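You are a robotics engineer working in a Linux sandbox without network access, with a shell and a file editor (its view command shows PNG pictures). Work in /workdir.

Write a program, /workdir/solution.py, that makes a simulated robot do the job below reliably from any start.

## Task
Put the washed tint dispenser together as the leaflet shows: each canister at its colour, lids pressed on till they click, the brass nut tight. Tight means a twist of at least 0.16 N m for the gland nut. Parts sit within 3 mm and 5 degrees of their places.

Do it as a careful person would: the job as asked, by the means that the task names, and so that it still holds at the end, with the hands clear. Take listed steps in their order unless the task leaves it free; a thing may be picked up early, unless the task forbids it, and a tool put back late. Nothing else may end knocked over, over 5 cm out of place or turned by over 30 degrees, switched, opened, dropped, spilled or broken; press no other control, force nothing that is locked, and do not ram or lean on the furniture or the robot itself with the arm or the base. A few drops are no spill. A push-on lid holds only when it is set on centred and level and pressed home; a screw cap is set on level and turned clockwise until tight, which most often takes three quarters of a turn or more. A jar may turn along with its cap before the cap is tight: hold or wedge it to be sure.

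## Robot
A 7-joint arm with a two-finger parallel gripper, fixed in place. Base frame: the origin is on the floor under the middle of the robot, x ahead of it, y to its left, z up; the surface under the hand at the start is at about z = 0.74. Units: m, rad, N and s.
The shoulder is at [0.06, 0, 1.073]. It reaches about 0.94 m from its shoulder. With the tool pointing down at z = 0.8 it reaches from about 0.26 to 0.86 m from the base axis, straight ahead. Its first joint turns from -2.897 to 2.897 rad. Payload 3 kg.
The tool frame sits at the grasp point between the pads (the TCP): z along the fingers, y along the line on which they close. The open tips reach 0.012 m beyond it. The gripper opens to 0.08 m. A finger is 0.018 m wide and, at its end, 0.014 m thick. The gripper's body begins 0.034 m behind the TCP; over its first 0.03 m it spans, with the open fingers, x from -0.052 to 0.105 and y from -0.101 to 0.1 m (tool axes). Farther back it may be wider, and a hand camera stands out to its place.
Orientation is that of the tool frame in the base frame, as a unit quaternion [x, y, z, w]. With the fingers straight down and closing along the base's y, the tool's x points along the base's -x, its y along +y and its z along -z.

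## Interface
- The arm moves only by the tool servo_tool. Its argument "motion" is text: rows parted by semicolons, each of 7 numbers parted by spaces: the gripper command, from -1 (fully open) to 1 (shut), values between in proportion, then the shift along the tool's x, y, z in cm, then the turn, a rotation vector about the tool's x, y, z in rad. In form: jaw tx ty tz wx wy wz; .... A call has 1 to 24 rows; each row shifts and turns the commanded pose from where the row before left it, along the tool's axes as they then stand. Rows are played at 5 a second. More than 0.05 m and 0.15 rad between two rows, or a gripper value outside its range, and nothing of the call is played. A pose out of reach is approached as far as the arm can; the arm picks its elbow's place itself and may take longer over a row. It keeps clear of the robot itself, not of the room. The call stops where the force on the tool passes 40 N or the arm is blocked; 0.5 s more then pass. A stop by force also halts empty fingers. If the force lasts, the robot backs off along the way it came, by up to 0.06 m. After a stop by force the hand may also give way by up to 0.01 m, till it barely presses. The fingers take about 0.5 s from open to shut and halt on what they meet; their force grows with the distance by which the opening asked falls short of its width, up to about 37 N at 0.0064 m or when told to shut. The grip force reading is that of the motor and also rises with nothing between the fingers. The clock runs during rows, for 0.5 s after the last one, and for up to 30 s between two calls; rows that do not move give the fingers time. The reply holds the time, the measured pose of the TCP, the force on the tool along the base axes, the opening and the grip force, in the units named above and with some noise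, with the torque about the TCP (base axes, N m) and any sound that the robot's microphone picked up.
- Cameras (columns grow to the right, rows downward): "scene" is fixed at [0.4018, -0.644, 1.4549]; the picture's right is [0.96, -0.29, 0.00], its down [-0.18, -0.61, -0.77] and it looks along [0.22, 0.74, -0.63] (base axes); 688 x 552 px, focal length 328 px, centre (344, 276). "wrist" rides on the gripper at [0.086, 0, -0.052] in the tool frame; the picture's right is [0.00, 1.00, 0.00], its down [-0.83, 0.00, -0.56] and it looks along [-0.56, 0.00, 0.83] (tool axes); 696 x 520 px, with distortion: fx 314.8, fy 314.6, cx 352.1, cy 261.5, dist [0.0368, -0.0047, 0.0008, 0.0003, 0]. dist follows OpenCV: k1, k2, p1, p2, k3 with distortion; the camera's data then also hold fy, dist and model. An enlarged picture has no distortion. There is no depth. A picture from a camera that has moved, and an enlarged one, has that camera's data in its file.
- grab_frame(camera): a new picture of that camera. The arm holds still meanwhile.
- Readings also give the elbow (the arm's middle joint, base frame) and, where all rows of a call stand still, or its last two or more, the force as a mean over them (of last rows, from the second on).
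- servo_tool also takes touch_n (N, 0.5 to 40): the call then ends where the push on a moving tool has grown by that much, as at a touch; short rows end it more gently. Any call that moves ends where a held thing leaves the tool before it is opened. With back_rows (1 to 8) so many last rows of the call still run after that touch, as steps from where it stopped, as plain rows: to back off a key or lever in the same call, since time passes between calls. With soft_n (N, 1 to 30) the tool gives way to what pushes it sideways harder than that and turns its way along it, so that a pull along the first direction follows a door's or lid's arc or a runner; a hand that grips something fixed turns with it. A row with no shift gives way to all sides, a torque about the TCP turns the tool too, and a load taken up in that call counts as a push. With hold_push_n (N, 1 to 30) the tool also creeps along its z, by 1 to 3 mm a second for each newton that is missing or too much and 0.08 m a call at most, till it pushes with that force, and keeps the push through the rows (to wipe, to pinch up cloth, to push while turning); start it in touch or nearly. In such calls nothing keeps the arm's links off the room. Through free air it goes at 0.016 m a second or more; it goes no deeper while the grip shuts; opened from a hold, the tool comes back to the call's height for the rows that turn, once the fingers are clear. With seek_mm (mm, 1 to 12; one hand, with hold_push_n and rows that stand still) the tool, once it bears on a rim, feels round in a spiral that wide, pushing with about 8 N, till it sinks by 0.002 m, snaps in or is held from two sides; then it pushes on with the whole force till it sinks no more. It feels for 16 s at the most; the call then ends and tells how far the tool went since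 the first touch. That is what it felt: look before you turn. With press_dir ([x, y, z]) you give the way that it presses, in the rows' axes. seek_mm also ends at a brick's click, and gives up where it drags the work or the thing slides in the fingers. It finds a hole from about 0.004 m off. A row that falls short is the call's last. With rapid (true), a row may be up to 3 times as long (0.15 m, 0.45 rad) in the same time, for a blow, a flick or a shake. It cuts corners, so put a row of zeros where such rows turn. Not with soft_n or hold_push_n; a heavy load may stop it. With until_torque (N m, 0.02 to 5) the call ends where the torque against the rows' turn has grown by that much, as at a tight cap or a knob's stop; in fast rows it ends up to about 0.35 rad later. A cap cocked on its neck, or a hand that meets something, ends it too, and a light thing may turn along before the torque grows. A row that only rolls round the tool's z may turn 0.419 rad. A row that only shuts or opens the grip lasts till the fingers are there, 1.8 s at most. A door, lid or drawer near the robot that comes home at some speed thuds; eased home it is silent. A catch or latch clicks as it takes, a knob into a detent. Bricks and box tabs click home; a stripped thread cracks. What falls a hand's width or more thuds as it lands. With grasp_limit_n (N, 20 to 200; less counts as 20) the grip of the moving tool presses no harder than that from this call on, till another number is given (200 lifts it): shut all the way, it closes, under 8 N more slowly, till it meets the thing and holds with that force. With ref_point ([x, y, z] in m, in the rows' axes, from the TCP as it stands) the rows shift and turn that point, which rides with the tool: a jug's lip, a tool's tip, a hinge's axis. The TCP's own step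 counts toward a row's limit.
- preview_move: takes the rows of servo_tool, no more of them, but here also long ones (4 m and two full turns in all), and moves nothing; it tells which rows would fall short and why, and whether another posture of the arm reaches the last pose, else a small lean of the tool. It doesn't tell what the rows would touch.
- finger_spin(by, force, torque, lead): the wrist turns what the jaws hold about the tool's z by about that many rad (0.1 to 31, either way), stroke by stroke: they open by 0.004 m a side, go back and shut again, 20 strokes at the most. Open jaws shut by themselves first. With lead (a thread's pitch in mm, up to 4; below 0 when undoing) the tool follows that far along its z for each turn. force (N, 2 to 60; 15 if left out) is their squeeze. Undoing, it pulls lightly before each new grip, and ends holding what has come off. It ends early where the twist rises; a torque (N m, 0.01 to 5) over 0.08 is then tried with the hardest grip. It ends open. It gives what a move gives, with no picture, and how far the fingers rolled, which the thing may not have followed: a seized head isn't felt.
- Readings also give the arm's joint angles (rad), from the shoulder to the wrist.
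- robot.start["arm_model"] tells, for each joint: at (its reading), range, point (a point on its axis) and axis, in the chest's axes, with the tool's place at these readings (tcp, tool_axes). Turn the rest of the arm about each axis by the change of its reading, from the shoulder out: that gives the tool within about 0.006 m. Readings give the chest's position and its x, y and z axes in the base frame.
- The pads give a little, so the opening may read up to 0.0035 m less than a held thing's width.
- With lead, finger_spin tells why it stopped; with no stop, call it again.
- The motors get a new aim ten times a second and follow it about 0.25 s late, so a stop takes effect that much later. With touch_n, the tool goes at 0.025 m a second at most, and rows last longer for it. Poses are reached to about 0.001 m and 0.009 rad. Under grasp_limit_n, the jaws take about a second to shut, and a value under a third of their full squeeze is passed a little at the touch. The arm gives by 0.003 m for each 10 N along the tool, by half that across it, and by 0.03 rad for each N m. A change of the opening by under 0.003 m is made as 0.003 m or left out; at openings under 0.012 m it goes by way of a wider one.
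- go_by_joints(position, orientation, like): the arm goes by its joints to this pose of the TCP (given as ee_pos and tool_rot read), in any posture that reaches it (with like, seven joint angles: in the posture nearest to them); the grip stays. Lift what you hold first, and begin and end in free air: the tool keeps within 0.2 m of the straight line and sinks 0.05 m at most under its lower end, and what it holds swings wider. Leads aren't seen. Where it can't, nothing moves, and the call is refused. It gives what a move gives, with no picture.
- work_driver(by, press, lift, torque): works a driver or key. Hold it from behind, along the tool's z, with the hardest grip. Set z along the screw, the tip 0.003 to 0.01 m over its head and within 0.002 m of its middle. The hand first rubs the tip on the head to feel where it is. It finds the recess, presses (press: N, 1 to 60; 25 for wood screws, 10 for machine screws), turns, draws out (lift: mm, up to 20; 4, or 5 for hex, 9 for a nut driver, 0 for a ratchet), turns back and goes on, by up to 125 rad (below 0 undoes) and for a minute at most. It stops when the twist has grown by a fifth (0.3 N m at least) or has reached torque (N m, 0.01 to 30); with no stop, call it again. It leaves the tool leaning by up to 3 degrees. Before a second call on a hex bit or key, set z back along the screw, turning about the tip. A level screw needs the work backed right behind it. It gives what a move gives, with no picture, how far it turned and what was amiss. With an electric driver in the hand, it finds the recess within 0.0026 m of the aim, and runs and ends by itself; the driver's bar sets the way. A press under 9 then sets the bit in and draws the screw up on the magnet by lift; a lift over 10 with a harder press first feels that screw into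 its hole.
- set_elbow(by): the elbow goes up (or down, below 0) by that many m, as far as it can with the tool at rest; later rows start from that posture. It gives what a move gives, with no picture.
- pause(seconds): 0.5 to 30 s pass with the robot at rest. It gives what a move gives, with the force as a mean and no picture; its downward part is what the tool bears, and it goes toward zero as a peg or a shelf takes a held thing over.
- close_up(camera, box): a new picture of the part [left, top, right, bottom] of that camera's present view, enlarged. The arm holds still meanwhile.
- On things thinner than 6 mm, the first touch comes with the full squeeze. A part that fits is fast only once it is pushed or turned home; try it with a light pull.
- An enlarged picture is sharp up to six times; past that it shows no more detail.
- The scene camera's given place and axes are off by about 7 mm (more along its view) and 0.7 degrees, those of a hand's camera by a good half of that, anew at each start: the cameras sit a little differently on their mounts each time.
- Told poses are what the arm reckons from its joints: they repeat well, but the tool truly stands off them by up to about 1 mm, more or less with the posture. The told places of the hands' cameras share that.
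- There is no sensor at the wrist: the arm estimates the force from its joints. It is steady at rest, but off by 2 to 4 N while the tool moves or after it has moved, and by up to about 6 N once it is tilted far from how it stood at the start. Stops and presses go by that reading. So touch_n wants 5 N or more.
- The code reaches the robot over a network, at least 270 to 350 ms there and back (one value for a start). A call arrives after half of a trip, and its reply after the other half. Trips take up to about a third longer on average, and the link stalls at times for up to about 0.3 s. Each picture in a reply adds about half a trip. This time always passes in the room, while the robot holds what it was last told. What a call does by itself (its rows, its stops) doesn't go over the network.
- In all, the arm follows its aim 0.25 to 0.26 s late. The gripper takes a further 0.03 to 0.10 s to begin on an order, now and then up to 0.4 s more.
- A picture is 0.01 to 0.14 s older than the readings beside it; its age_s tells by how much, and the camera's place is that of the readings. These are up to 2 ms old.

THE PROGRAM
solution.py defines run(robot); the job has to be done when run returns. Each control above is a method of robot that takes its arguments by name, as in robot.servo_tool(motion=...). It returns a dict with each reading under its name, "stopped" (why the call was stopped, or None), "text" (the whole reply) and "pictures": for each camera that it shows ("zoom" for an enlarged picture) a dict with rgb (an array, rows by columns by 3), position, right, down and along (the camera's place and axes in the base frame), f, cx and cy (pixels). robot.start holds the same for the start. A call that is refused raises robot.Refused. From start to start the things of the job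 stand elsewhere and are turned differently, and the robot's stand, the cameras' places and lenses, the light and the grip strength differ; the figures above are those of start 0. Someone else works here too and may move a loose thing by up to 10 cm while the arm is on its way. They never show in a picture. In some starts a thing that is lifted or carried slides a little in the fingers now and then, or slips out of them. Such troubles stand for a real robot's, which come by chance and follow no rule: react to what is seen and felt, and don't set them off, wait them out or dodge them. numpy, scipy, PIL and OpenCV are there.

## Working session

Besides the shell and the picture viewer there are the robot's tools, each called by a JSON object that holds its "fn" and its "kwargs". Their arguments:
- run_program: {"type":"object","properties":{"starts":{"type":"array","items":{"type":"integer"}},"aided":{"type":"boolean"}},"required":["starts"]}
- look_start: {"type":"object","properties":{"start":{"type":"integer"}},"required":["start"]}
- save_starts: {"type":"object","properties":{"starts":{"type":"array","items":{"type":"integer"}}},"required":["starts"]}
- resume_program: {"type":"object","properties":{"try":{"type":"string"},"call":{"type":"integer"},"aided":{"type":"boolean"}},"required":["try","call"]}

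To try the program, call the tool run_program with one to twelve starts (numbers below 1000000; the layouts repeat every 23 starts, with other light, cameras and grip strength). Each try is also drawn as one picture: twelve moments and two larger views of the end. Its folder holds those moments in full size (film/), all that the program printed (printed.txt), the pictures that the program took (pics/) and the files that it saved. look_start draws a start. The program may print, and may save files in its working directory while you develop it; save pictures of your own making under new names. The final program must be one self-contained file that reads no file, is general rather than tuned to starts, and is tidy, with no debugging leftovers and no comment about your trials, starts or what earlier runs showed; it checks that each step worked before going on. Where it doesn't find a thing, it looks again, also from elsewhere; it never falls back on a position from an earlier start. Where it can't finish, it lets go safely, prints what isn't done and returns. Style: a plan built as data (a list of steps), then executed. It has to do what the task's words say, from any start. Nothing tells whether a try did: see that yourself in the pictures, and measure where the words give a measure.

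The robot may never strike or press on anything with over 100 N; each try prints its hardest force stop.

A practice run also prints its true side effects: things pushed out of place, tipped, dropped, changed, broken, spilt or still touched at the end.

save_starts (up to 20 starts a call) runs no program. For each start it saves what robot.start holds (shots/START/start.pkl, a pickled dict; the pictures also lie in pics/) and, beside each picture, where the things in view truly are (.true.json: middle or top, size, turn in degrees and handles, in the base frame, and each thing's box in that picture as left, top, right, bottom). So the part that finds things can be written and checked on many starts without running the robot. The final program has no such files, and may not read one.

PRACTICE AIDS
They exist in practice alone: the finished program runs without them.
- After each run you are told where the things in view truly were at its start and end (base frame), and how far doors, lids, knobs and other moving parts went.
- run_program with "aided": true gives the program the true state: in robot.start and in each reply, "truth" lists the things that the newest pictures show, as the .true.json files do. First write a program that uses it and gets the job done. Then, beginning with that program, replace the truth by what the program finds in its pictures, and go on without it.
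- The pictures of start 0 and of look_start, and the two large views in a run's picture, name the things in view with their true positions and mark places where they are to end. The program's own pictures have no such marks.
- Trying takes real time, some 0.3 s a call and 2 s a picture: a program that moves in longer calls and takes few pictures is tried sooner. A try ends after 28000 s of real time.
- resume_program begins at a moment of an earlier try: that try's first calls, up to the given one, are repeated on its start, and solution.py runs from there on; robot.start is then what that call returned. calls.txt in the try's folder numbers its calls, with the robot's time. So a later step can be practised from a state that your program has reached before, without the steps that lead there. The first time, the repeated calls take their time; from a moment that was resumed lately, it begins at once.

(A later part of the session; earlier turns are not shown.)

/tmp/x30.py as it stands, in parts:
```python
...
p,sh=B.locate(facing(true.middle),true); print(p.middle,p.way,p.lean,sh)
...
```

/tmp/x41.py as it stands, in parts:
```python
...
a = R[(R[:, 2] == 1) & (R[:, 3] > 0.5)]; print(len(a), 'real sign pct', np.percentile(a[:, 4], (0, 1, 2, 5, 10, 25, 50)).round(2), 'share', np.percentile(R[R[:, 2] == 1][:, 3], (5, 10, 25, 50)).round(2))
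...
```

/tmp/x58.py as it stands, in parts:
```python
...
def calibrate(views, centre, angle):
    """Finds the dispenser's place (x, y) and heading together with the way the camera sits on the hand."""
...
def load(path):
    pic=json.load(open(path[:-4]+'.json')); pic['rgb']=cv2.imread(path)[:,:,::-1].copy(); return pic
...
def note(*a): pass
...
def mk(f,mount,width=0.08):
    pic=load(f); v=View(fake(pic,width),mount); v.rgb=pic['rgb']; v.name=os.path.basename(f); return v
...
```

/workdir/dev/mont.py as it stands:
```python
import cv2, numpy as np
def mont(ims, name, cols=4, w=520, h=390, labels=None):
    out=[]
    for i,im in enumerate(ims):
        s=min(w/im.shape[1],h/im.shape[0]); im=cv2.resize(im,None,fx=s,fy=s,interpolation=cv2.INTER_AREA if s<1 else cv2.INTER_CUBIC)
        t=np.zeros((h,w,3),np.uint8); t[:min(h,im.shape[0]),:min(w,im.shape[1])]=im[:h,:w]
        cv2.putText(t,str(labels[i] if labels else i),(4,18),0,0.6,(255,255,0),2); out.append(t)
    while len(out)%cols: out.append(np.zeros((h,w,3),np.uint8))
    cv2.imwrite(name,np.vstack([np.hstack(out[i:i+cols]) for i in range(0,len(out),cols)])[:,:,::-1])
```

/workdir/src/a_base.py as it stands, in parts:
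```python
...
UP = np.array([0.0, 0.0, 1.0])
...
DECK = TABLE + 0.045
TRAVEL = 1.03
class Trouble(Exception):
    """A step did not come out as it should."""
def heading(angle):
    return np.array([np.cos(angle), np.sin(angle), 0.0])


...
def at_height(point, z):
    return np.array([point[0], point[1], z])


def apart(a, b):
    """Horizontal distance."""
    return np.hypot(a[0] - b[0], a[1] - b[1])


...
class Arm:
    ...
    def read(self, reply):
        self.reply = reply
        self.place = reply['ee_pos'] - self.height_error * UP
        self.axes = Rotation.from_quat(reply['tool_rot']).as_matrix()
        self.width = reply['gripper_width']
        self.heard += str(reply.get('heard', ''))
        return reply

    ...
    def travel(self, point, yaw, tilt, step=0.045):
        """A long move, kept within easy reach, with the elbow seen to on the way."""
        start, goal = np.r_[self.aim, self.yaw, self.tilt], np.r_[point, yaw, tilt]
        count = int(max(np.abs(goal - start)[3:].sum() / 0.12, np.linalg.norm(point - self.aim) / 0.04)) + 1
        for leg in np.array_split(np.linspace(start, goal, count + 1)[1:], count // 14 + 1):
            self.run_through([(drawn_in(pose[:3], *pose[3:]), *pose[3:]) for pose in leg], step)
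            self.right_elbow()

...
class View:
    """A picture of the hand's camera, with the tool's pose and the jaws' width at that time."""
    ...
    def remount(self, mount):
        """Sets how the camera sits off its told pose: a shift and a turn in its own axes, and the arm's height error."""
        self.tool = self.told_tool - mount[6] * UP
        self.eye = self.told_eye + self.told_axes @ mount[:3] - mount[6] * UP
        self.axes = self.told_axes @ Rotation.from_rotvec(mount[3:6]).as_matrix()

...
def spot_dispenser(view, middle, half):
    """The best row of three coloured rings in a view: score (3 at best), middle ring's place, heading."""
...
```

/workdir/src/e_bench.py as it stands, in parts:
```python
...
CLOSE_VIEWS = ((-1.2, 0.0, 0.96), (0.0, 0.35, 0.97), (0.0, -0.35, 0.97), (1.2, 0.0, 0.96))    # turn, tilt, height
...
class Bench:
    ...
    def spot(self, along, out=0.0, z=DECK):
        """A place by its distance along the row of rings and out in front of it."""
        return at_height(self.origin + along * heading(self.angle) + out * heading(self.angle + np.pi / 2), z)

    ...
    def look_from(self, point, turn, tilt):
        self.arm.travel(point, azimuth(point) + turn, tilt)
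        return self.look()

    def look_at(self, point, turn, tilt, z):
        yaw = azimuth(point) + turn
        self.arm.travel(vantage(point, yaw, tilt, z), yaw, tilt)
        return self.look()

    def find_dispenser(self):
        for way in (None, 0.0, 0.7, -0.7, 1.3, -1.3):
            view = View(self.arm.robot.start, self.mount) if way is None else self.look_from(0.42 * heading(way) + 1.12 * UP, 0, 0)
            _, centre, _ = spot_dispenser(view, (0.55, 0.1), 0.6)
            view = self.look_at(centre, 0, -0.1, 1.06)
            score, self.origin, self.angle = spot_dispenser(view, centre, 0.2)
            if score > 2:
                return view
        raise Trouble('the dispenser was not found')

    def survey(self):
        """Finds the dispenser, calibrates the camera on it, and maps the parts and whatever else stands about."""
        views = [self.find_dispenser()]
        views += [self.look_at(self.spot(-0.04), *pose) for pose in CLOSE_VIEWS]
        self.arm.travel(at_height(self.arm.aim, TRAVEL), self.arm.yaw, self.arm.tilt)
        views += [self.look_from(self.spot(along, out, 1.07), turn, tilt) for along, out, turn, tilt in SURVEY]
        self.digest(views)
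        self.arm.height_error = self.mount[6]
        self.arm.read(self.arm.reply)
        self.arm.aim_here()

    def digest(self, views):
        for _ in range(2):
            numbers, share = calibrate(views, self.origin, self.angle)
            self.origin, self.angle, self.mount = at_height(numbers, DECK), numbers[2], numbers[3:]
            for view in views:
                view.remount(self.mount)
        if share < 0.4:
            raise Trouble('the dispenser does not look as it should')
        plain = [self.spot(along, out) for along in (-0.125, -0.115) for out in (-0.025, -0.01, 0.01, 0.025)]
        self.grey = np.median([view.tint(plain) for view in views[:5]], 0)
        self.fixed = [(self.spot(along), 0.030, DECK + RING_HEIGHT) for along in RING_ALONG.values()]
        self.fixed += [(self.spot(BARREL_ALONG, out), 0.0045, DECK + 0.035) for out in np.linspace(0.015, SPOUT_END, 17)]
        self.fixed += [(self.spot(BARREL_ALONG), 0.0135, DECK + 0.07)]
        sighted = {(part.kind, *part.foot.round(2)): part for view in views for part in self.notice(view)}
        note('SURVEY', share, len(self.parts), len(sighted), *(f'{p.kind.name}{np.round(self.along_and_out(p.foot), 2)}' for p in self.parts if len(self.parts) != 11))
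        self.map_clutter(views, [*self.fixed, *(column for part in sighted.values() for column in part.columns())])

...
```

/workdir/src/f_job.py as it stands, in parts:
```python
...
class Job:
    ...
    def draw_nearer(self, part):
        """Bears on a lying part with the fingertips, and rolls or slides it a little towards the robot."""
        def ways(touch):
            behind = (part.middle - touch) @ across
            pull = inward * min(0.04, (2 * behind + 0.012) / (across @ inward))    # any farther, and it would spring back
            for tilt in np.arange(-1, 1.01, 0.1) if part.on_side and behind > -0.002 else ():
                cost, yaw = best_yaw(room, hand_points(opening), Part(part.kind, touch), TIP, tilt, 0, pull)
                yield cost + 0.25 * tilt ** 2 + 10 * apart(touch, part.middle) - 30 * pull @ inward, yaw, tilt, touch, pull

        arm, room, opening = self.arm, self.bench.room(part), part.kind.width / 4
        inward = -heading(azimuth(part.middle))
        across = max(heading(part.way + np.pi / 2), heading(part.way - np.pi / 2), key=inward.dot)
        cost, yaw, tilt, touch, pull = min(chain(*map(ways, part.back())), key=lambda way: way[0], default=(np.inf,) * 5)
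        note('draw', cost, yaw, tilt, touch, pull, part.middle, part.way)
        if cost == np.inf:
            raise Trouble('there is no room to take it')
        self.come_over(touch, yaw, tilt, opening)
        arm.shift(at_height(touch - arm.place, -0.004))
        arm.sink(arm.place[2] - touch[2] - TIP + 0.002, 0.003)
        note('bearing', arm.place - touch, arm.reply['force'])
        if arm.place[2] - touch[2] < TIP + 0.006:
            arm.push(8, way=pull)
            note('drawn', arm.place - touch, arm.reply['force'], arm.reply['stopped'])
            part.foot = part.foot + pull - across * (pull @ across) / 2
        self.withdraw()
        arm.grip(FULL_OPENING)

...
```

View /workdir/runs/065_start75/film.png

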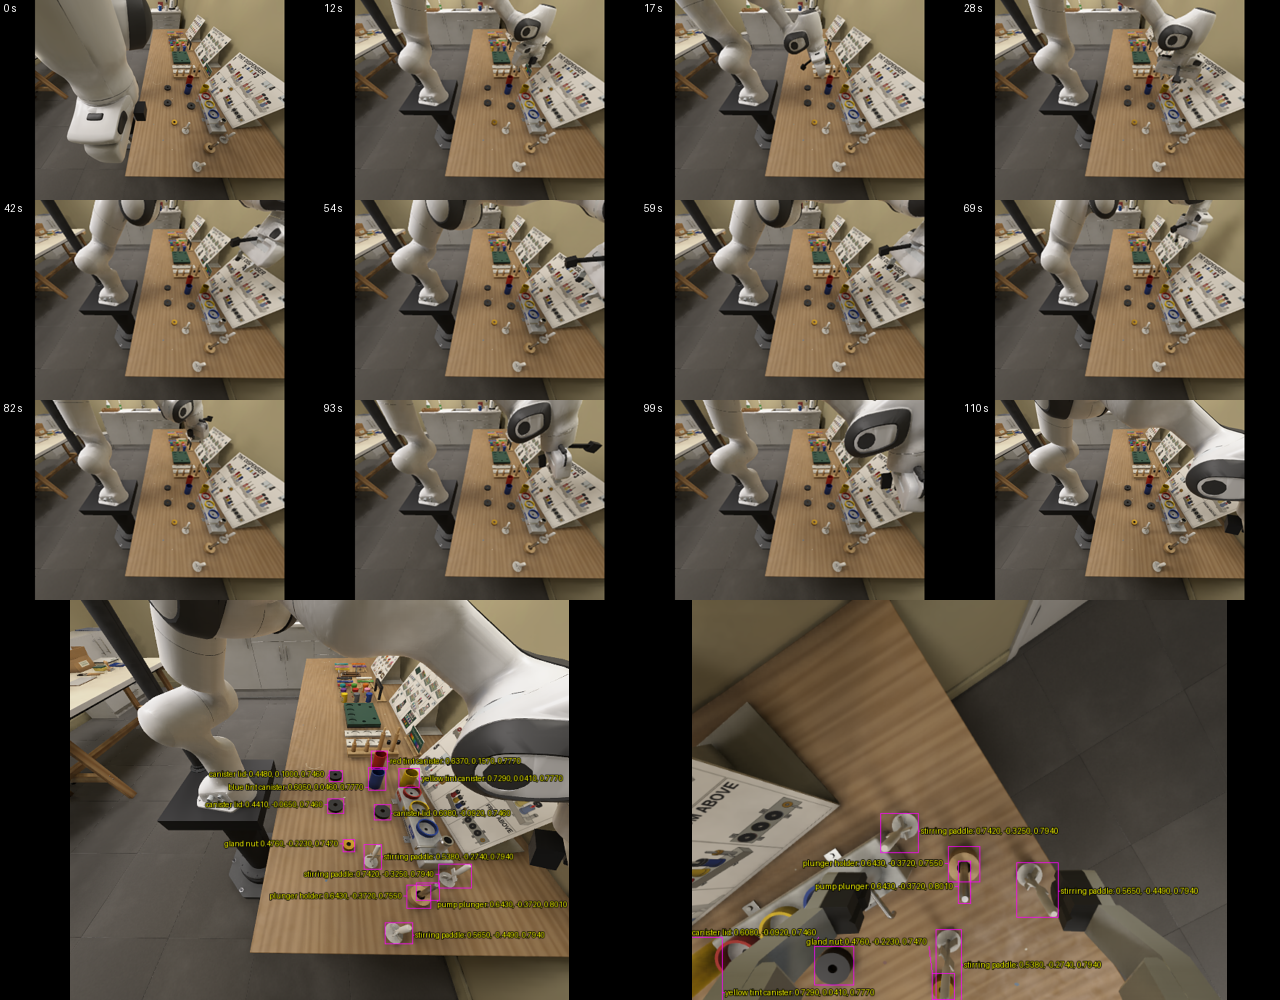

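View /workdir/runs/065_start77/film.png

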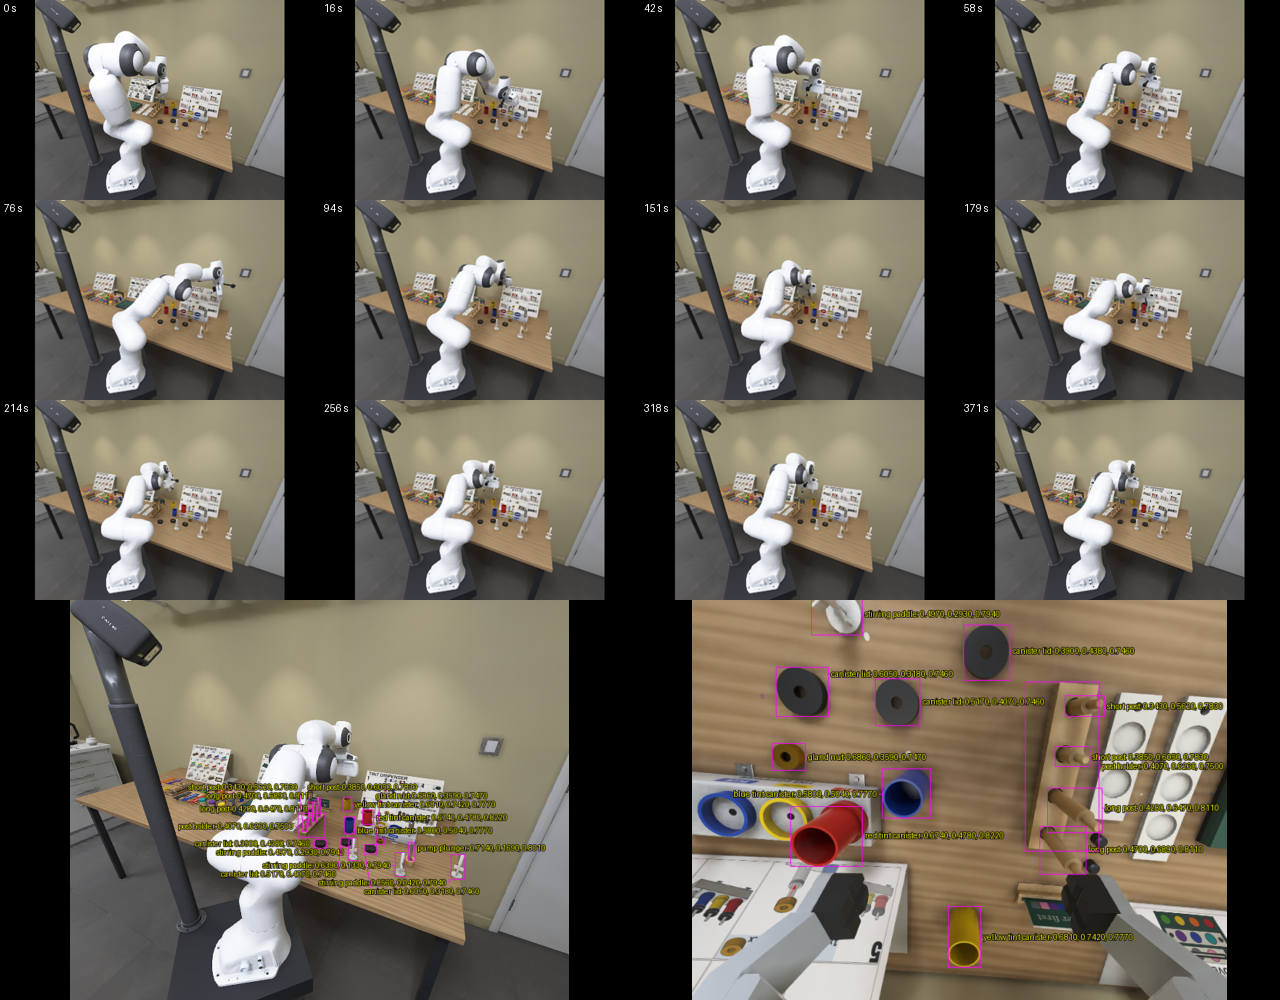

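```bash
cd /workdir; grep -h SURVEY runs/06[05]_*/log.txt | cut -c1-100; ls runs/065_start75/pics | head -60 | tr '\n' ' '; cat dev/go.sh; ls dev | tr '\n' ' '
```

```text
71 SURVEY 0.796 11 11
75 SURVEY 0.682 11 15
73 SURVEY 0.709 11 15
73 SURVEY 0.752 11 13
73 SURVEY 0.840 11 14
71 SURVEY 0.780 11 14
75 SURVEY 0.698 11 13
73 SURVEY 0.637 11 12
73 SURVEY 0.829 11 13
71 SURVEY 0.814 11 11
73 SURVEY 0.818 11 13
71 SURVEY 0.826 11 12
72 SURVEY 0.768 11 13
71 SURVEY 0.792 11 12
71 SURVEY 0.832 11 14
000_scene.json 000_scene.png 000_wrist.json 000_wrist.png 005_wrist.json 005_wrist.png 009_wrist.json 009_wrist.png 013_wrist.json 013_wrist.png 017_wrist.json 017_wrist.png 021_wrist.json 021_wrist.png 026_wrist.json 026_wrist.png 029_wrist.json 029_wrist.png 033_wrist.json 033_wrist.png 037_wrist.json 037_wrist.png 040_wrist.json 040_wrist.png 044_wrist.json 044_wrist.png 047_wrist.json 047_wrist.png 051_wrist.json 051_wrist.png 055_wrist.json 055_wrist.png 059_wrist.json 059_wrist.png 062_wrist.json 062_wrist.png 069_wrist.json 069_wrist.png 073_wrist.json 073_wrist.png 076_wrist.json 076_wrist.png 080_wrist.json 080_wrist.png 083_wrist.json 083_wrist.png 087_wrist.json 087_wrist.png #!/bin/sh
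cd /workdir; n=$1; shift
cat src/*.py dev/off.py > /tmp/x$n.py; sed '/^if __name__/,$d' dev/t5.py >> /tmp/x$n.py; cat dev/t$n.py >> /tmp/x$n.py; python /tmp/x$n.py "$@"
b1.py ba.py cal.pkl cloud10.pkl cloud13.pkl cloud16.pkl cloud2.pkl cloud3.pkl cloud6.pkl clutter_057_start26.pkl clutter_057_start36.pkl clutter_060_start57.pkl clutter_060_start65.pkl clutter_060_start66.pkl clutter_060_start67.pkl clutter_060_start68.pkl clutter_060_start69.pkl clutter_060_start70.pkl clutter_060_start71.pkl d1.py d2.py d3.py d4.py e1.py e2.py e3.py e4.py e5.py e6.py e7.py e8.py ed.py final_059.py go.sh hooks.py lib0.py m1.py m2.py m3.py mont.py n1.py n2.py off.py pic.py r1.py r2.py r3.py r4.py r5.py r6.py r7.py r8.py resume.py rows.pkl s1.py s2.py s3.py s4.py s5.py s6.py s7.py show.py src_032 src_036 src_042 src_043 src_048 src_056 src_057 src_059 src_060 sum.sh t1.py t10.py t11.py t12.py t13.py t14.py t15.py t16.py t17.py t18.py t19.py t2.py t20.py t21.py t22.py t23.py t24.py t25.py t26.py t27.py t28.py t29.py t3.py t30.py t31.py t32.py t33.py t34.py t35.py t36.py t37.py t38.py t39.py t3b.py t4.py t40.py t41.py t42.py t43.py t44.py t45.py t46.py t47.py t48.py t49.py t5.py t50.py t51.py t52.py t53.py t54.py t55.py t56.py t57.py t58.py t6.py t7.py t8.py t9.py vis0.py 
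```

```bash
cd /workdir; cat dev/off.py; sed '/^if __name__/,$d' dev/t5.py; cat dev/pic.py; python - <<'E'
from PIL import Image
ims=[Image.open(f'/workdir/runs/065_start75/pics/{n}_wrist.png') for n in ('000','005','009','013')]
w,h=ims[0].size
m=Image.new('RGB',(2*w,2*h))
for i,im in enumerate(ims): m.paste(im,((i%2)*w,(i//2)*h))
m.save('/tmp/a.png')
E
```

```text
import glob, json, sys, time, os
sys.path.insert(0,'/workdir/dev')
from mont import mont
np.set_printoptions(precision=4, suppress=True, linewidth=170)
def load(path):
    pic=json.load(open(path[:-4]+'.json')); pic['rgb']=cv2.imread(path)[:,:,::-1].copy(); return pic
CAMERA_AXES = np.array([[0.0, -0.827, -0.5622], [1.0, 0.0, 0.0], [0.0, -0.5622, 0.827]])
def fake(pic,width):
    A=Rotation.from_matrix(np.c_[pic['right'],pic['down'],pic['along']]@CAMERA_AXES.T)
    return {'pictures':{'wrist':pic},'ee_pos':pic['position']-A.apply(CAMERA_PLACE),'tool_rot':A.as_quat(),'gripper_width':width}
def views_of(run,mount=np.zeros(7),width=0.08):
    out=[]
    for f in sorted(glob.glob(run+'/pics/*_wrist.png')):
        pic=load(f); v=View(fake(pic,width),mount); v.rgb=pic['rgb']; v.name=os.path.basename(f); out.append(v)
    return out
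def truth_of(s):
    out={}
    for c in ('scene','wrist'):
        for t in json.load(open(f'/workdir/shots/{s%23}/pics/000_{c}.true.json'))['things']: out[(t['name'],tuple(t['centre']))]=t
    return list(out.values())
def draw(v,pieces,im=None,others=(),k=1):
    im=cv2.resize(v.rgb,None,fx=k,fy=k,interpolation=cv2.INTER_CUBIC) if im is None else im
    for shape,foot,axes in pieces:
        P,T=outline(v,shape,foot,axes,others)
        for u in v.project(foot+P@axes.T): cv2.circle(im,tuple(np.int32(np.round(((u+0.5)*k-0.5)*16))),14,(0,255,0),-1,cv2.LINE_AA,4)
    return im
RUNS={int(r.split('start')[1]):r for r in sorted(glob.glob('/workdir/runs/02[01]_*'))}
import pickle
class Try:
    def __init__(s,run):
        s.dir=glob.glob(f'/workdir/runs/{run}')[0]; d=pickle.load(open(s.dir+'/log.pkl','rb')); s.R=d['replies']; s.S=[(*e[:4],pickle.loads(e[4])) for e in d['state']]; s.b=d['bench']
        if len(s.b['mount'])==6: s.b['mount']=np.r_[s.b['mount'],s.b['origin'][2]-DECK]
        s.frames=[i for i,r in enumerate(s.R) if r[0]=='grab_frame']; s.files=dict(zip(s.frames,sorted((f for f in glob.glob(s.dir+'/pics/*_wrist.png') if '/000_' not in f),key=lambda f:int(os.path.basename(f).split('_')[0]))[-len(s.frames):]))
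    def reading(s,i):
        while 'ee_pos' not in s.R[i][2]: i-=1
        return s.R[i][2]
    def view(s,i):
        pic=load(s.files[i]); v=View({**s.reading(i),'pictures':{'wrist':pic}},s.b['mount']); v.rgb=pic['rgb']; return v
    def bench(s,call):
        B=Bench(None); B.__dict__.update(s.b); B.clutter=B.clutter.astype(np.float32)
        st=[e for e in s.S if e[0]<=call][-1][4]; B.parts=[Part(KINDS[n],f,seat) for n,f,seat in st['parts']]; return B,st
def note(*a): pass
def all_views(run):
    d=glob.glob(f'/workdir/runs/{run}')[0]
    fs=sorted(glob.glob(d+'/pics/*_wrist.png'),key=lambda f:int(os.path.basename(f).split('_')[0]))
    calls=[0]+[int(l.split()[0]) for l in open(d+'/calls.txt') if 'grab_frame' in l]
    return fs,calls
def mk(f,mount,width=0.08):
    pic=load(f); v=View(fake(pic,width),mount); v.rgb=pic['rgb']; v.name=os.path.basename(f); return v
def surveyed(run):
    import pickle
    fs,calls=all_views(run); p='/tmp/bench_'+run+'.pkl'
    B=Bench(None)
    if os.path.exists(p):
        d=pickle.load(open(p,'rb')); parts=d.pop('parts'); B.__dict__.update(d); B.parts=[Part(KINDS[n],f) for n,f in parts]; return B,fs,calls
    V=[mk(f,np.zeros(7)) for f in fs[1:23]]
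    _,c,_=spot_dispenser(mk(fs[0],np.zeros(7)),(0.55,0.1),0.6); _,B.origin,B.angle=spot_dispenser(V[0],c,0.2)
    B.digest(V); d=dict(B.__dict__); d['parts']=[(p.kind.name,p.foot) for p in B.parts]; pickle.dump(d,open(p,'wb'))
    return B,fs,calls
NAMES={'red tint canister':'red canister','yellow tint canister':'yellow canister','blue tint canister':'blue canister','stirring paddle':'paddle','canister lid':'lid','pump plunger':'plunger','gland nut':'nut'}
def disp(s):
    st=pickle.load(open(f'shots/{s}/start.pkl','rb')); v=View(st,np.zeros(7))
    sc,o,a=spot_dispenser(v,(0.6,0.15),0.55); a=np.round(a/(np.pi/4))*np.pi/4
    if abs(a-np.pi/2)<0.1: o=np.array([0.7147+np.round((o[0]-0.71)/0.1)*0.1,-0.1635+np.round((o[1]+0.1635)/0.05)*0.05,0])
    elif abs(a)<0.1: o=np.array([0.5865,-0.0155,0])
    else:
        u,w=heading(a),heading(a+np.pi/2); r=np.array([0.656,0.4956,0]); d=at_height(o,0)-r; o=r+u*np.round(d@u/0.05)*0.05+w*np.round((d@w-0.004)/0.05)*0.05
    return at_height(o,DECK),a,st
def ideal(s):
    o,a,st=disp(s)
    class R: start=st
    J=Job(R); B=J.bench; B.origin,B.angle=o,a; B.corner=o[:2]-MAP_CELL*MAP_CELLS/2
    B.fixed=[(B.spot(x),0.030,DECK+RING_HEIGHT) for x in RING_ALONG.values()]+[(B.spot(BARREL_ALONG,out),0.0045,DECK+0.035) for out in np.linspace(0.015,SPOUT_END,17)]+[(B.spot(BARREL_ALONG),0.0135,DECK+0.07)]
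    B.clutter=B.height_map([(B.spot(0.3685,0.06*k-0.005),0.012,0.877 if k<2 else 0.822) for k in range(4)]+[(B.spot(x,-0.12-d),0.006,TABLE+d*2.2) for x in np.arange(-0.2,0.13,0.008) for d in np.arange(0,0.12,0.008)])
    B.clutter[B.clutter==np.float32(DECK)]=0
    B.parts=[Part.standing(KINDS[NAMES[t['name']]],t['centre']) for t in truth_of(s) if t['name'] in NAMES]
    return J,B
import sys,glob,pickle,os,cv2,numpy as np
run=glob.glob('/workdir/runs/'+sys.argv[1])[0]; R=pickle.load(open(run+'/log.pkl','rb'))['replies']
fr=[i+1 for i,r in enumerate(R) if r[0]=='grab_frame']
fs=sorted((f for f in glob.glob(run+'/pics/*_wrist.png') if '/000_' not in f),key=lambda f:int(os.path.basename(f).split('_')[0]))
F=dict(zip(fr,fs[-len(fr):])); box=[int(v) for v in sys.argv[2].split(',')]; ims=[]
for c in map(int,sys.argv[3:]):
    k=max(i for i in fr if i<=c); im=cv2.imread(F[k])[box[1]:box[3],box[0]:box[2]]; im=cv2.resize(im,None,fx=box[4]/10,fy=box[4]/10,interpolation=cv2.INTER_CUBIC)
    cv2.putText(im,str(k),(5,18),0,0.6,(0,255,0),2); ims.append(im)
n=max(1,1500//ims[0].shape[1]); n=min(n,len(ims)); ims+=[ims[0]*0]*(-len(ims)%n)
cv2.imwrite('/tmp/a.png',np.vstack([np.hstack(ims[i:i+n]) for i in range(0,len(ims),n)]))
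```

View /tmp/a.png

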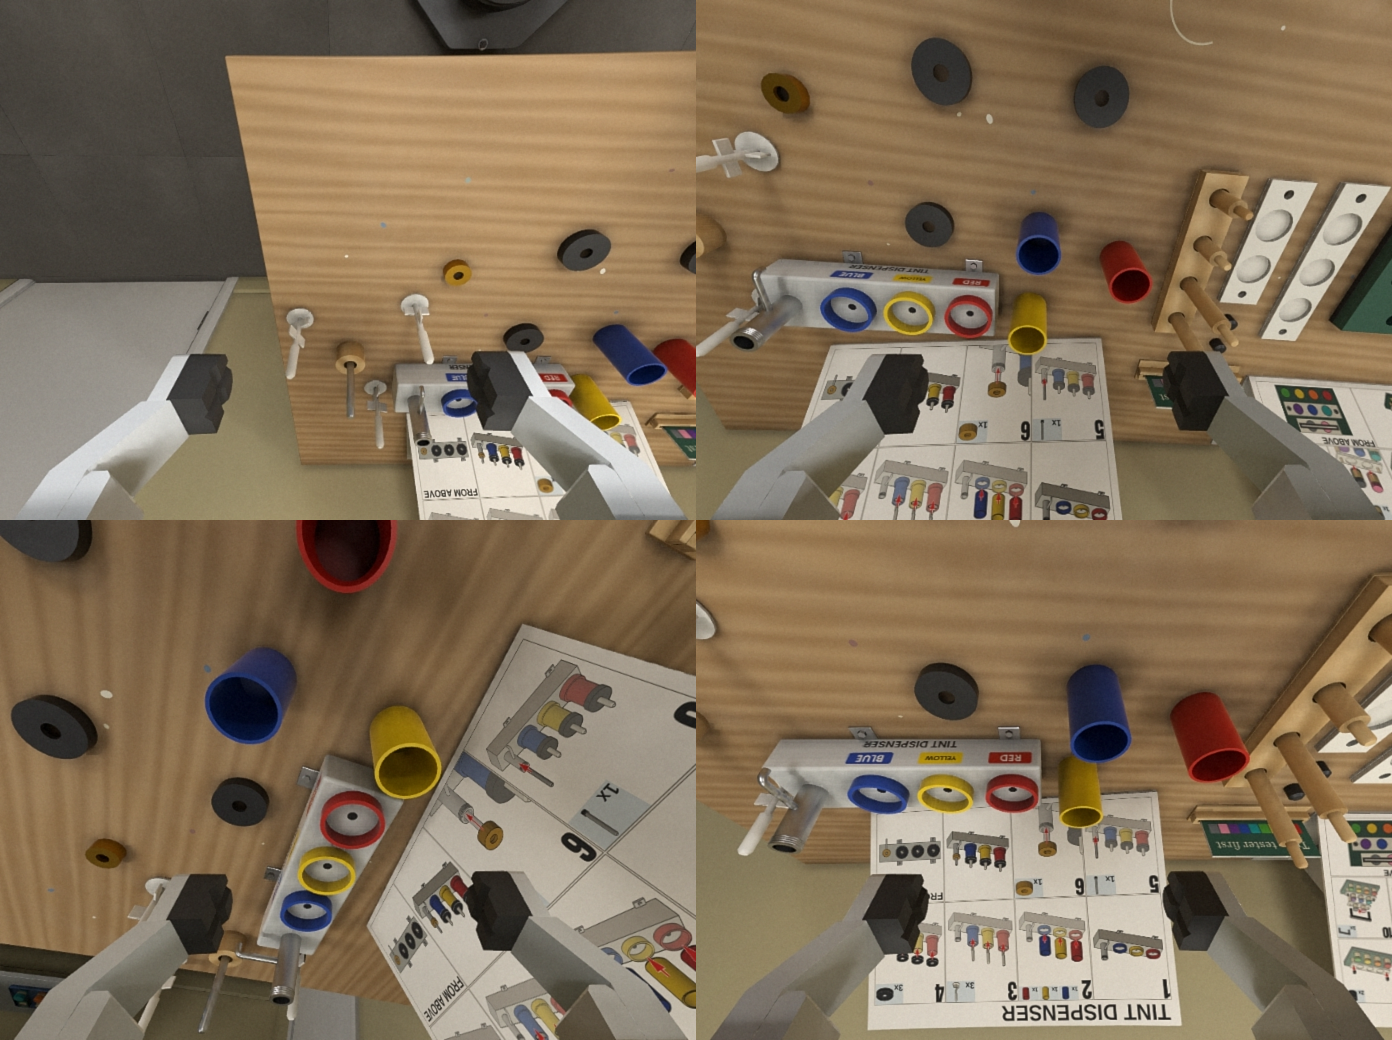

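```bash
cd /workdir; cat > dev/t59.py <<'E'
from multiprocessing import Pool
def one(d):
    fs=sorted(glob.glob(d+'/pics/*_wrist.png'),key=lambda f:int(os.path.basename(f).split('_')[0]))
    if len(fs)<5: return ''
    s0,c,a0=spot_dispenser(mk(fs[0],np.zeros(7)),(0.55,0.1),0.6)
    v=mk(fs[1],np.zeros(7))
    s1,o,a=spot_dispenser(v,c,0.2); s2,o2,a2=spot_dispenser(v,c,0.45)
    return '%s %.2f | %.2f off %.3f a %.0f | %.2f off %.3f a %.0f'%(d[-11:],s0,s1,apart(o,c),np.degrees(a),s2,apart(o2,o),np.degrees(a2))
ds=sorted(glob.glob('/workdir/runs/05[79]_*')+glob.glob('/workdir/runs/06[05]_*'))
with Pool(os.cpu_count()) as p:
    for r in p.map(one,ds): print(r)
E
nproc; time dev/go.sh 59
```

```text
2




057_start26 0.89 | 2.78 off 0.109 a 134 | 2.78 off 0.001 a 136
057_start36 2.41 | 2.82 off 0.007 a 0 | 2.82 off 0.001 a 0


059_start55 2.64 | 2.72 off 0.005 a 134 | 2.73 off 0.001 a 134
059_start56 1.81 | 2.77 off 0.004 a 136 | 2.77 off 0.001 a 136
059_start57 2.66 | 2.80 off 0.010 a 136 | 2.80 off 0.001 a 136
059_start58 2.71 | 2.78 off 0.003 a 134 | 2.77 off 0.001 a 136
059_start59 2.81 | 2.83 off 0.001 a 0 | 2.84 off 0.001 a 0
059_start60 2.72 | 2.83 off 0.005 a 90 | 2.81 off 0.001 a 90
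059_start61 1.20 | 1.15 off 0.014 a 222 | 2.70 off 0.229 a 90
059_start62 1.22 | 2.73 off 0.011 a 90 | 2.73 off 0.001 a 90
059_start63 2.46 | 2.82 off 0.003 a 0 | 2.82 off 0.001 a 0
059_start64 1.87 | 2.82 off 0.070 a 90 | 2.83 off 0.001 a 90
060_start57 2.66 | 2.80 off 0.010 a 136 | 2.80 off 0.001 a 136
060_start65 1.07 | 2.71 off 0.117 a 90 | 2.72 off 0.001 a 90
060_start66 1.47 | 2.82 off 0.014 a 90 | 2.82 off 0.001 a 90
060_start67 2.06 | 2.80 off 0.013 a 134 | 2.79 off 0.001 a 134
060_start68 2.77 | 2.85 off 0.004 a 0 | 2.86 off 0.001 a 0
060_start69 2.05 | 2.76 off 0.012 a 136 | 2.75 off 0.001 a 136
060_start70 1.07 | 2.71 off 0.148 a 90 | 2.71 off 0.001 a 90
060_start71 2.66 | 2.75 off 0.004 a 134 | 2.75 off 0.001 a 136
065_start68 2.77 | 2.86 off 0.004 a 0 | 2.86 off 0.001 a 0
065_start72 2.76 | 2.82 off 0.001 a 134 | 2.83 off 0.001 a 134
065_start73 2.16 | 2.81 off 0.004 a 134 | 2.81 off 0.001 a 134
065_start74 2.68 | 2.73 off 0.004 a 90 | 2.73 off 0.001 a 92
065_start75 0.80 | 2.16 off 0.126 a 278 | 2.77 off 0.077 a 90
065_start76 1.79 | 2.80 off 0.004 a 90 | 2.79 off 0.001 a 90
065_start77 2.61 | 2.82 off 0.003 a 134 | 2.82 off 0.001 a 134
065_start78 2.15 | 2.81 off 0.004 a 134 | 2.81 off 0.001 a 134
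real	0m17.415s
user	0m30.017s
sys	0m1.196s
```

```bash
cd /workdir; cp -r src dev/src_065; python - <<'E'
p='src/e_bench.py'; s=open(p).read()
old=s[s.index("    def find_dispenser(self):"):s.index("        views += [self.look_from(self.spot(along, out, 1.07)")]
new='''    def find_dispenser(self):
        """Looks about till a row of rings shows that proves to be the dispenser from close by. Returns the views of it."""
        for way in (None, 0.0, 0.7, -0.7, 1.3, -1.3):
            view = View(self.arm.robot.start, self.mount) if way is None else self.look_from(0.42 * heading(way) + 1.12 * UP, 0, 0)
            _, centre, _ = spot_dispenser(view, (0.55, 0.1), 0.6)
            views = [self.look_at(centre, 0, -0.1, 1.06)]
            score, self.origin, self.angle = spot_dispenser(views[0], centre, 0.45)
            if score > 2.4:
                views += [self.look_at(self.spot(-0.04), *pose) for pose in CLOSE_VIEWS]
                self.arm.travel(at_height(self.arm.aim, TRAVEL), self.arm.yaw, self.arm.tilt)
                if calibrate(views, self.origin, self.angle)[1] > 0.4:
                    return views
        raise Trouble('the dispenser was not found')

    def survey(self):
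        """Finds the dispenser, calibrates the camera on it, and maps the parts and whatever else stands about."""
        views = self.find_dispenser()
'''
s=s.replace(old,new)
s=s.replace('''        if share < 0.4:
            raise Trouble('the dispenser does not look as it should')
''','')
s=s.replace("numbers, share = calibrate(views, self.origin, self.angle)","numbers = calibrate(views, self.origin, self.angle)[0]")
s=s.replace("note('SURVEY', share, len(self.parts)","note('SURVEY', len(self.parts)")
open(p,'w').write(s)
p='src/f_job.py'; s=open(p).read()
s=s.replace("raise Trouble('there is no room to take it')","raise Trouble('it is out of reach, or there is no room to take it')")
open(p,'w').write(s)
E
cat > dev/t60.py <<'E'
from multiprocessing import Pool
def one(d):
    fs=sorted(glob.glob(d+'/pics/*_wrist.png'),key=lambda f:int(os.path.basename(f).split('_')[0]))
    if len(fs)<25: return ''
    s0,c,a0=spot_dispenser(mk(fs[0],np.zeros(7)),(0.55,0.1),0.6)
    V=[mk(f,np.zeros(7)) for f in fs[1:6]]
    s2,o2,a2=spot_dispenser(V[0],c,0.45)
    n,share=calibrate(V,o2,a2)
    out='%s %.2f share5 %.2f'%(d[-11:],s2,share)
    if os.path.exists(d+'/log.pkl'):
        b=pickle.load(open(d+'/log.pkl','rb'))['bench']
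        if b:
            V+=[mk(f,np.zeros(7)) for f in fs[6:23]]
            o,a=o2,a2
            for _ in range(2):
                n,share=calibrate(V,o,a); o,a=at_height(n,DECK),n[2]
                for v in V: v.remount(n[3:])
            out+=' d_origin %.4f d_mount %.4f'%(apart(o,b['origin']),abs(n[3:]-b['mount']).max())
    return out
ds=sorted(glob.glob('/workdir/runs/059_*')+glob.glob('/workdir/runs/06[05]_*'))
with Pool(os.cpu_count()) as p:
    for r in p.map(one,ds): print(r)
v=[mk(f,np.zeros(7)) for f in sorted(glob.glob('/workdir/runs/065_start75/pics/*_wrist.png'))[:6]]
_,c,_=spot_dispenser(v[0],(0.55,0.1),0.6); _,o,a=spot_dispenser(v[1],c,0.2); print('false row', calibrate(v[1:],o,a)[1])
E
time dev/go.sh 60
```

```text
059_start55 2.73 share5 0.30
059_start56 2.77 share5 0.74
059_start57 2.80 share5 0.81
059_start58 2.77 share5 0.80
059_start59 2.84 share5 0.84
059_start60 2.81 share5 0.64
059_start61 2.70 share5 0.58
059_start62 2.73 share5 0.80
059_start63 2.82 share5 0.75
059_start64 2.83 share5 0.81
060_start57 2.80 share5 0.81 d_origin 0.0000 d_mount 0.0000
060_start65 2.72 share5 0.34 d_origin 0.0000 d_mount 0.0000
060_start66 2.82 share5 0.74 d_origin 0.0000 d_mount 0.0000
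060_start67 2.79 share5 0.78 d_origin 0.0000 d_mount 0.0000
060_start68 2.86 share5 0.85 d_origin 0.0000 d_mount 0.0000
060_start69 2.75 share5 0.72 d_origin 0.0000 d_mount 0.0000
060_start70 2.71 share5 0.69 d_origin 0.0000 d_mount 0.0000
060_start71 2.75 share5 0.39 d_origin 0.0000 d_mount 0.0000
065_start68 2.86 share5 0.86 d_origin 0.0000 d_mount 0.0000
065_start72 2.83 share5 0.81 d_origin 0.0000 d_mount 0.0000
065_start73 2.81 share5 0.82 d_origin 0.0000 d_mount 0.0000
065_start74 2.73 share5 0.33 d_origin 0.0000 d_mount 0.0000

065_start76 2.79 share5 0.78 d_origin 0.0000 d_mount 0.0000
065_start77 2.82 share5 0.82 d_origin 0.0000 d_mount 0.0000
065_start78 2.81 share5 0.82 d_origin 0.0000 d_mount 0.0000
false row 0.21231157
real	0m52.073s
user	1m31.107s
sys	0m1.315s
```

```bash
cd /workdir; cat > dev/t61.py <<'E'
from multiprocessing import Pool
def one(d):
    fs=sorted(glob.glob(d+'/pics/*_wrist.png'),key=lambda f:int(os.path.basename(f).split('_')[0]))
    if len(fs)<25 or 'start61' in d: return ''
    s0,c,a0=spot_dispenser(mk(fs[0],np.zeros(7)),(0.55,0.1),0.6)
    out=d[-11:]
    for k in (6,23):
        V=[mk(f,np.zeros(7)) for f in fs[1:k]]
        s2,o,a=spot_dispenser(V[0],c,0.45); out+=' |'; last=np.zeros(7)
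        for _ in range(3):
            n,share=calibrate(V,o,a); o,a=at_height(n,DECK),n[2]
            for v in V: v.remount(n[3:])
            out+=' %.2f(%.1f)'%(share,1000*abs(n[3:]-last).max()); last=n[3:]
        out+=' '+' '.join('%.1f'%x for x in 1000*n[3:])
    return out
ds=sorted(glob.glob('/workdir/runs/059_*')+glob.glob('/workdir/runs/06[05]_*'))
with Pool(os.cpu_count()) as p:
    for r in p.map(one,ds): print(r)
E
time dev/go.sh 61
```

```text
059_start55 | 0.30(11.2) 0.61(13.4) 0.66(1.5) 0.3 0.4 -6.2 -3.5 3.5 -1.1 -0.8 | 0.63(5.4) 0.63(0.0) 0.63(0.0) 0.1 0.8 -5.4 -2.4 3.1 -2.4 -0.9
059_start56 | 0.74(5.3) 0.81(1.4) 0.81(0.1) -5.5 1.5 -4.8 -5.1 -2.5 -4.1 -0.4 | 0.80(6.0) 0.80(0.0) 0.80(0.0) -5.5 1.4 -4.1 -6.0 -2.6 -2.2 -0.1
059_start57 | 0.81(8.1) 0.81(0.1) 0.81(0.0) 1.8 1.1 -2.2 -8.1 6.1 6.4 -0.3 | 0.79(9.8) 0.79(0.0) 0.79(0.0) 1.4 0.5 -1.4 -9.8 7.6 5.4 -0.3
059_start58 | 0.80(8.9) 0.80(0.3) 0.80(0.0) -0.1 4.3 -1.9 2.0 2.6 -8.6 1.0 | 0.76(5.9) 0.76(0.0) 0.76(0.0) -0.3 3.9 -1.6 0.1 2.9 -5.9 1.3
059_start59 | 0.84(5.2) 0.84(0.1) 0.84(0.0) -0.6 -0.9 -0.5 5.3 -1.0 -3.7 -0.3 | 0.82(7.0) 0.82(0.0) 0.82(0.0) -1.6 -0.8 -0.2 4.3 1.5 -7.0 0.2
059_start60 | 0.64(6.2) 0.64(1.3) 0.64(0.1) 4.0 -3.5 6.3 -0.1 0.7 1.1 -0.0 | 0.67(6.5) 0.67(0.1) 0.67(0.0) 3.9 -3.8 6.5 -1.1 0.1 -1.6 -0.1

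059_start62 | 0.80(7.3) 0.80(0.2) 0.80(0.0) 3.0 2.3 -7.1 3.6 3.5 -7.2 -0.2 | 0.78(6.2) 0.78(0.0) 0.78(0.0) 3.1 1.9 -6.2 2.7 3.2 -5.8 -0.2
059_start63 | 0.75(9.2) 0.75(0.1) 0.75(0.0) -1.3 -0.4 2.7 -1.2 9.2 -2.3 0.7 | 0.71(7.6) 0.71(0.1) 0.71(0.0) -1.0 0.2 2.9 1.0 7.2 7.6 1.0
059_start64 | 0.81(13.8) 0.81(0.1) 0.81(0.0) -1.9 -1.6 -1.4 13.9 4.8 -6.7 1.1 | 0.81(12.6) 0.81(0.0) 0.81(0.0) -2.0 -2.0 -0.9 12.6 5.5 -5.0 1.2
060_start57 | 0.81(9.3) 0.82(0.2) 0.82(0.0) 1.3 0.6 -2.1 -9.5 7.8 2.3 -0.3 | 0.80(10.2) 0.80(0.0) 0.80(0.0) 1.3 0.4 -1.3 -10.2 7.9 5.3 -0.2
060_start65 | 0.34(7.2) 0.67(5.6) 0.67(0.1) -1.5 7.4 -4.8 2.8 0.3 -3.0 0.1 | 0.68(6.7) 0.68(0.0) 0.68(0.0) -1.9 6.7 -4.6 0.8 1.4 -2.9 -0.1
060_start66 | 0.74(11.1) 0.73(0.2) 0.74(0.1) -2.4 1.2 2.8 11.1 -11.2 -8.4 0.4 | 0.71(12.6) 0.71(0.0) 0.71(0.0) -2.1 1.1 3.6 10.4 -12.6 -5.3 0.3
060_start67 | 0.78(10.8) 0.78(0.1) 0.79(0.2) 4.4 1.7 3.4 -10.9 5.2 -0.7 -0.6 | 0.75(9.4) 0.75(0.0) 0.75(0.0) 4.8 1.8 4.8 -9.4 3.6 -2.4 -1.2
060_start68 | 0.85(8.8) 0.85(0.1) 0.85(0.0) -0.1 0.2 1.8 8.9 -6.6 2.9 -0.4 | 0.84(5.4) 0.84(0.0) 0.84(0.0) -0.5 -0.7 2.1 4.2 -5.4 2.3 0.2
060_start69 | 0.72(7.1) 0.82(3.5) 0.82(0.1) -0.6 1.5 -7.5 -1.0 8.2 0.9 -0.0 | 0.78(7.0) 0.78(0.0) 0.78(0.0) -0.4 1.6 -6.6 -0.0 7.0 -1.0 -0.5
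060_start70 | 0.69(8.0) 0.69(0.6) 0.69(0.0) 3.1 5.6 -3.4 3.9 8.6 -3.3 -0.5 | 0.70(10.4) 0.70(0.0) 0.70(0.0) 2.7 5.2 -2.9 1.3 10.4 -1.2 0.1
060_start71 | 0.39(9.3) 0.64(15.3) 0.64(0.2) -0.0 -0.8 -6.5 -6.1 0.8 4.1 -0.3 | 0.64(5.8) 0.64(0.0) 0.64(0.0) -0.2 -0.5 -5.9 -5.3 0.7 -3.5 -0.2
065_start68 | 0.86(7.2) 0.86(0.0) 0.86(0.0) -0.2 -0.3 1.9 7.2 -6.6 2.5 -0.5 | 0.83(5.5) 0.83(0.0) 0.83(0.0) -0.5 -0.8 2.2 4.1 -5.5 2.2 0.1
065_start72 | 0.81(6.0) 0.81(0.0) 0.81(0.0) 0.9 -0.8 4.4 1.2 2.2 -6.0 0.8 | 0.81(5.2) 0.81(0.0) 0.81(0.0) 0.9 -1.1 4.7 -0.1 2.2 -5.2 0.9
065_start73 | 0.82(4.5) 0.82(0.2) 0.82(0.0) -0.1 -4.5 -3.6 3.0 0.7 -2.2 0.6 | 0.82(4.6) 0.82(0.0) 0.82(0.0) -0.5 -4.6 -2.7 2.3 1.8 1.3 0.7
065_start74 | 0.33(13.5) 0.83(7.2) 0.83(0.1) 2.9 -4.3 11.7 -3.5 7.4 -5.1 -0.3 | 0.83(12.0) 0.83(0.0) 0.83(0.0) 3.2 -3.9 12.0 -2.1 5.9 -4.1 -0.3

065_start76 | 0.78(7.1) 0.78(0.1) 0.78(0.0) -0.3 -0.3 -5.9 2.9 0.9 -7.0 0.4 | 0.77(4.3) 0.77(0.0) 0.77(0.0) -0.3 -0.9 -4.4 2.2 0.7 -2.7 -0.1
065_start77 | 0.82(6.6) 0.82(0.1) 0.82(0.0) -1.0 1.5 3.0 -6.6 -3.1 -3.0 0.1 | 0.79(6.6) 0.79(0.0) 0.79(0.0) -1.1 1.6 3.3 -6.6 -2.6 -2.1 0.2
065_start78 | 0.82(6.9) 0.82(0.2) 0.82(0.0) -1.8 -2.7 6.9 -5.3 -6.1 1.2 0.0 | 0.83(7.5) 0.83(0.0) 0.83(0.0) -2.3 -2.8 7.5 -5.4 -4.4 0.2 -0.1
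real	1m40.729s
user	3m2.332s
sys	0m1.083s
```

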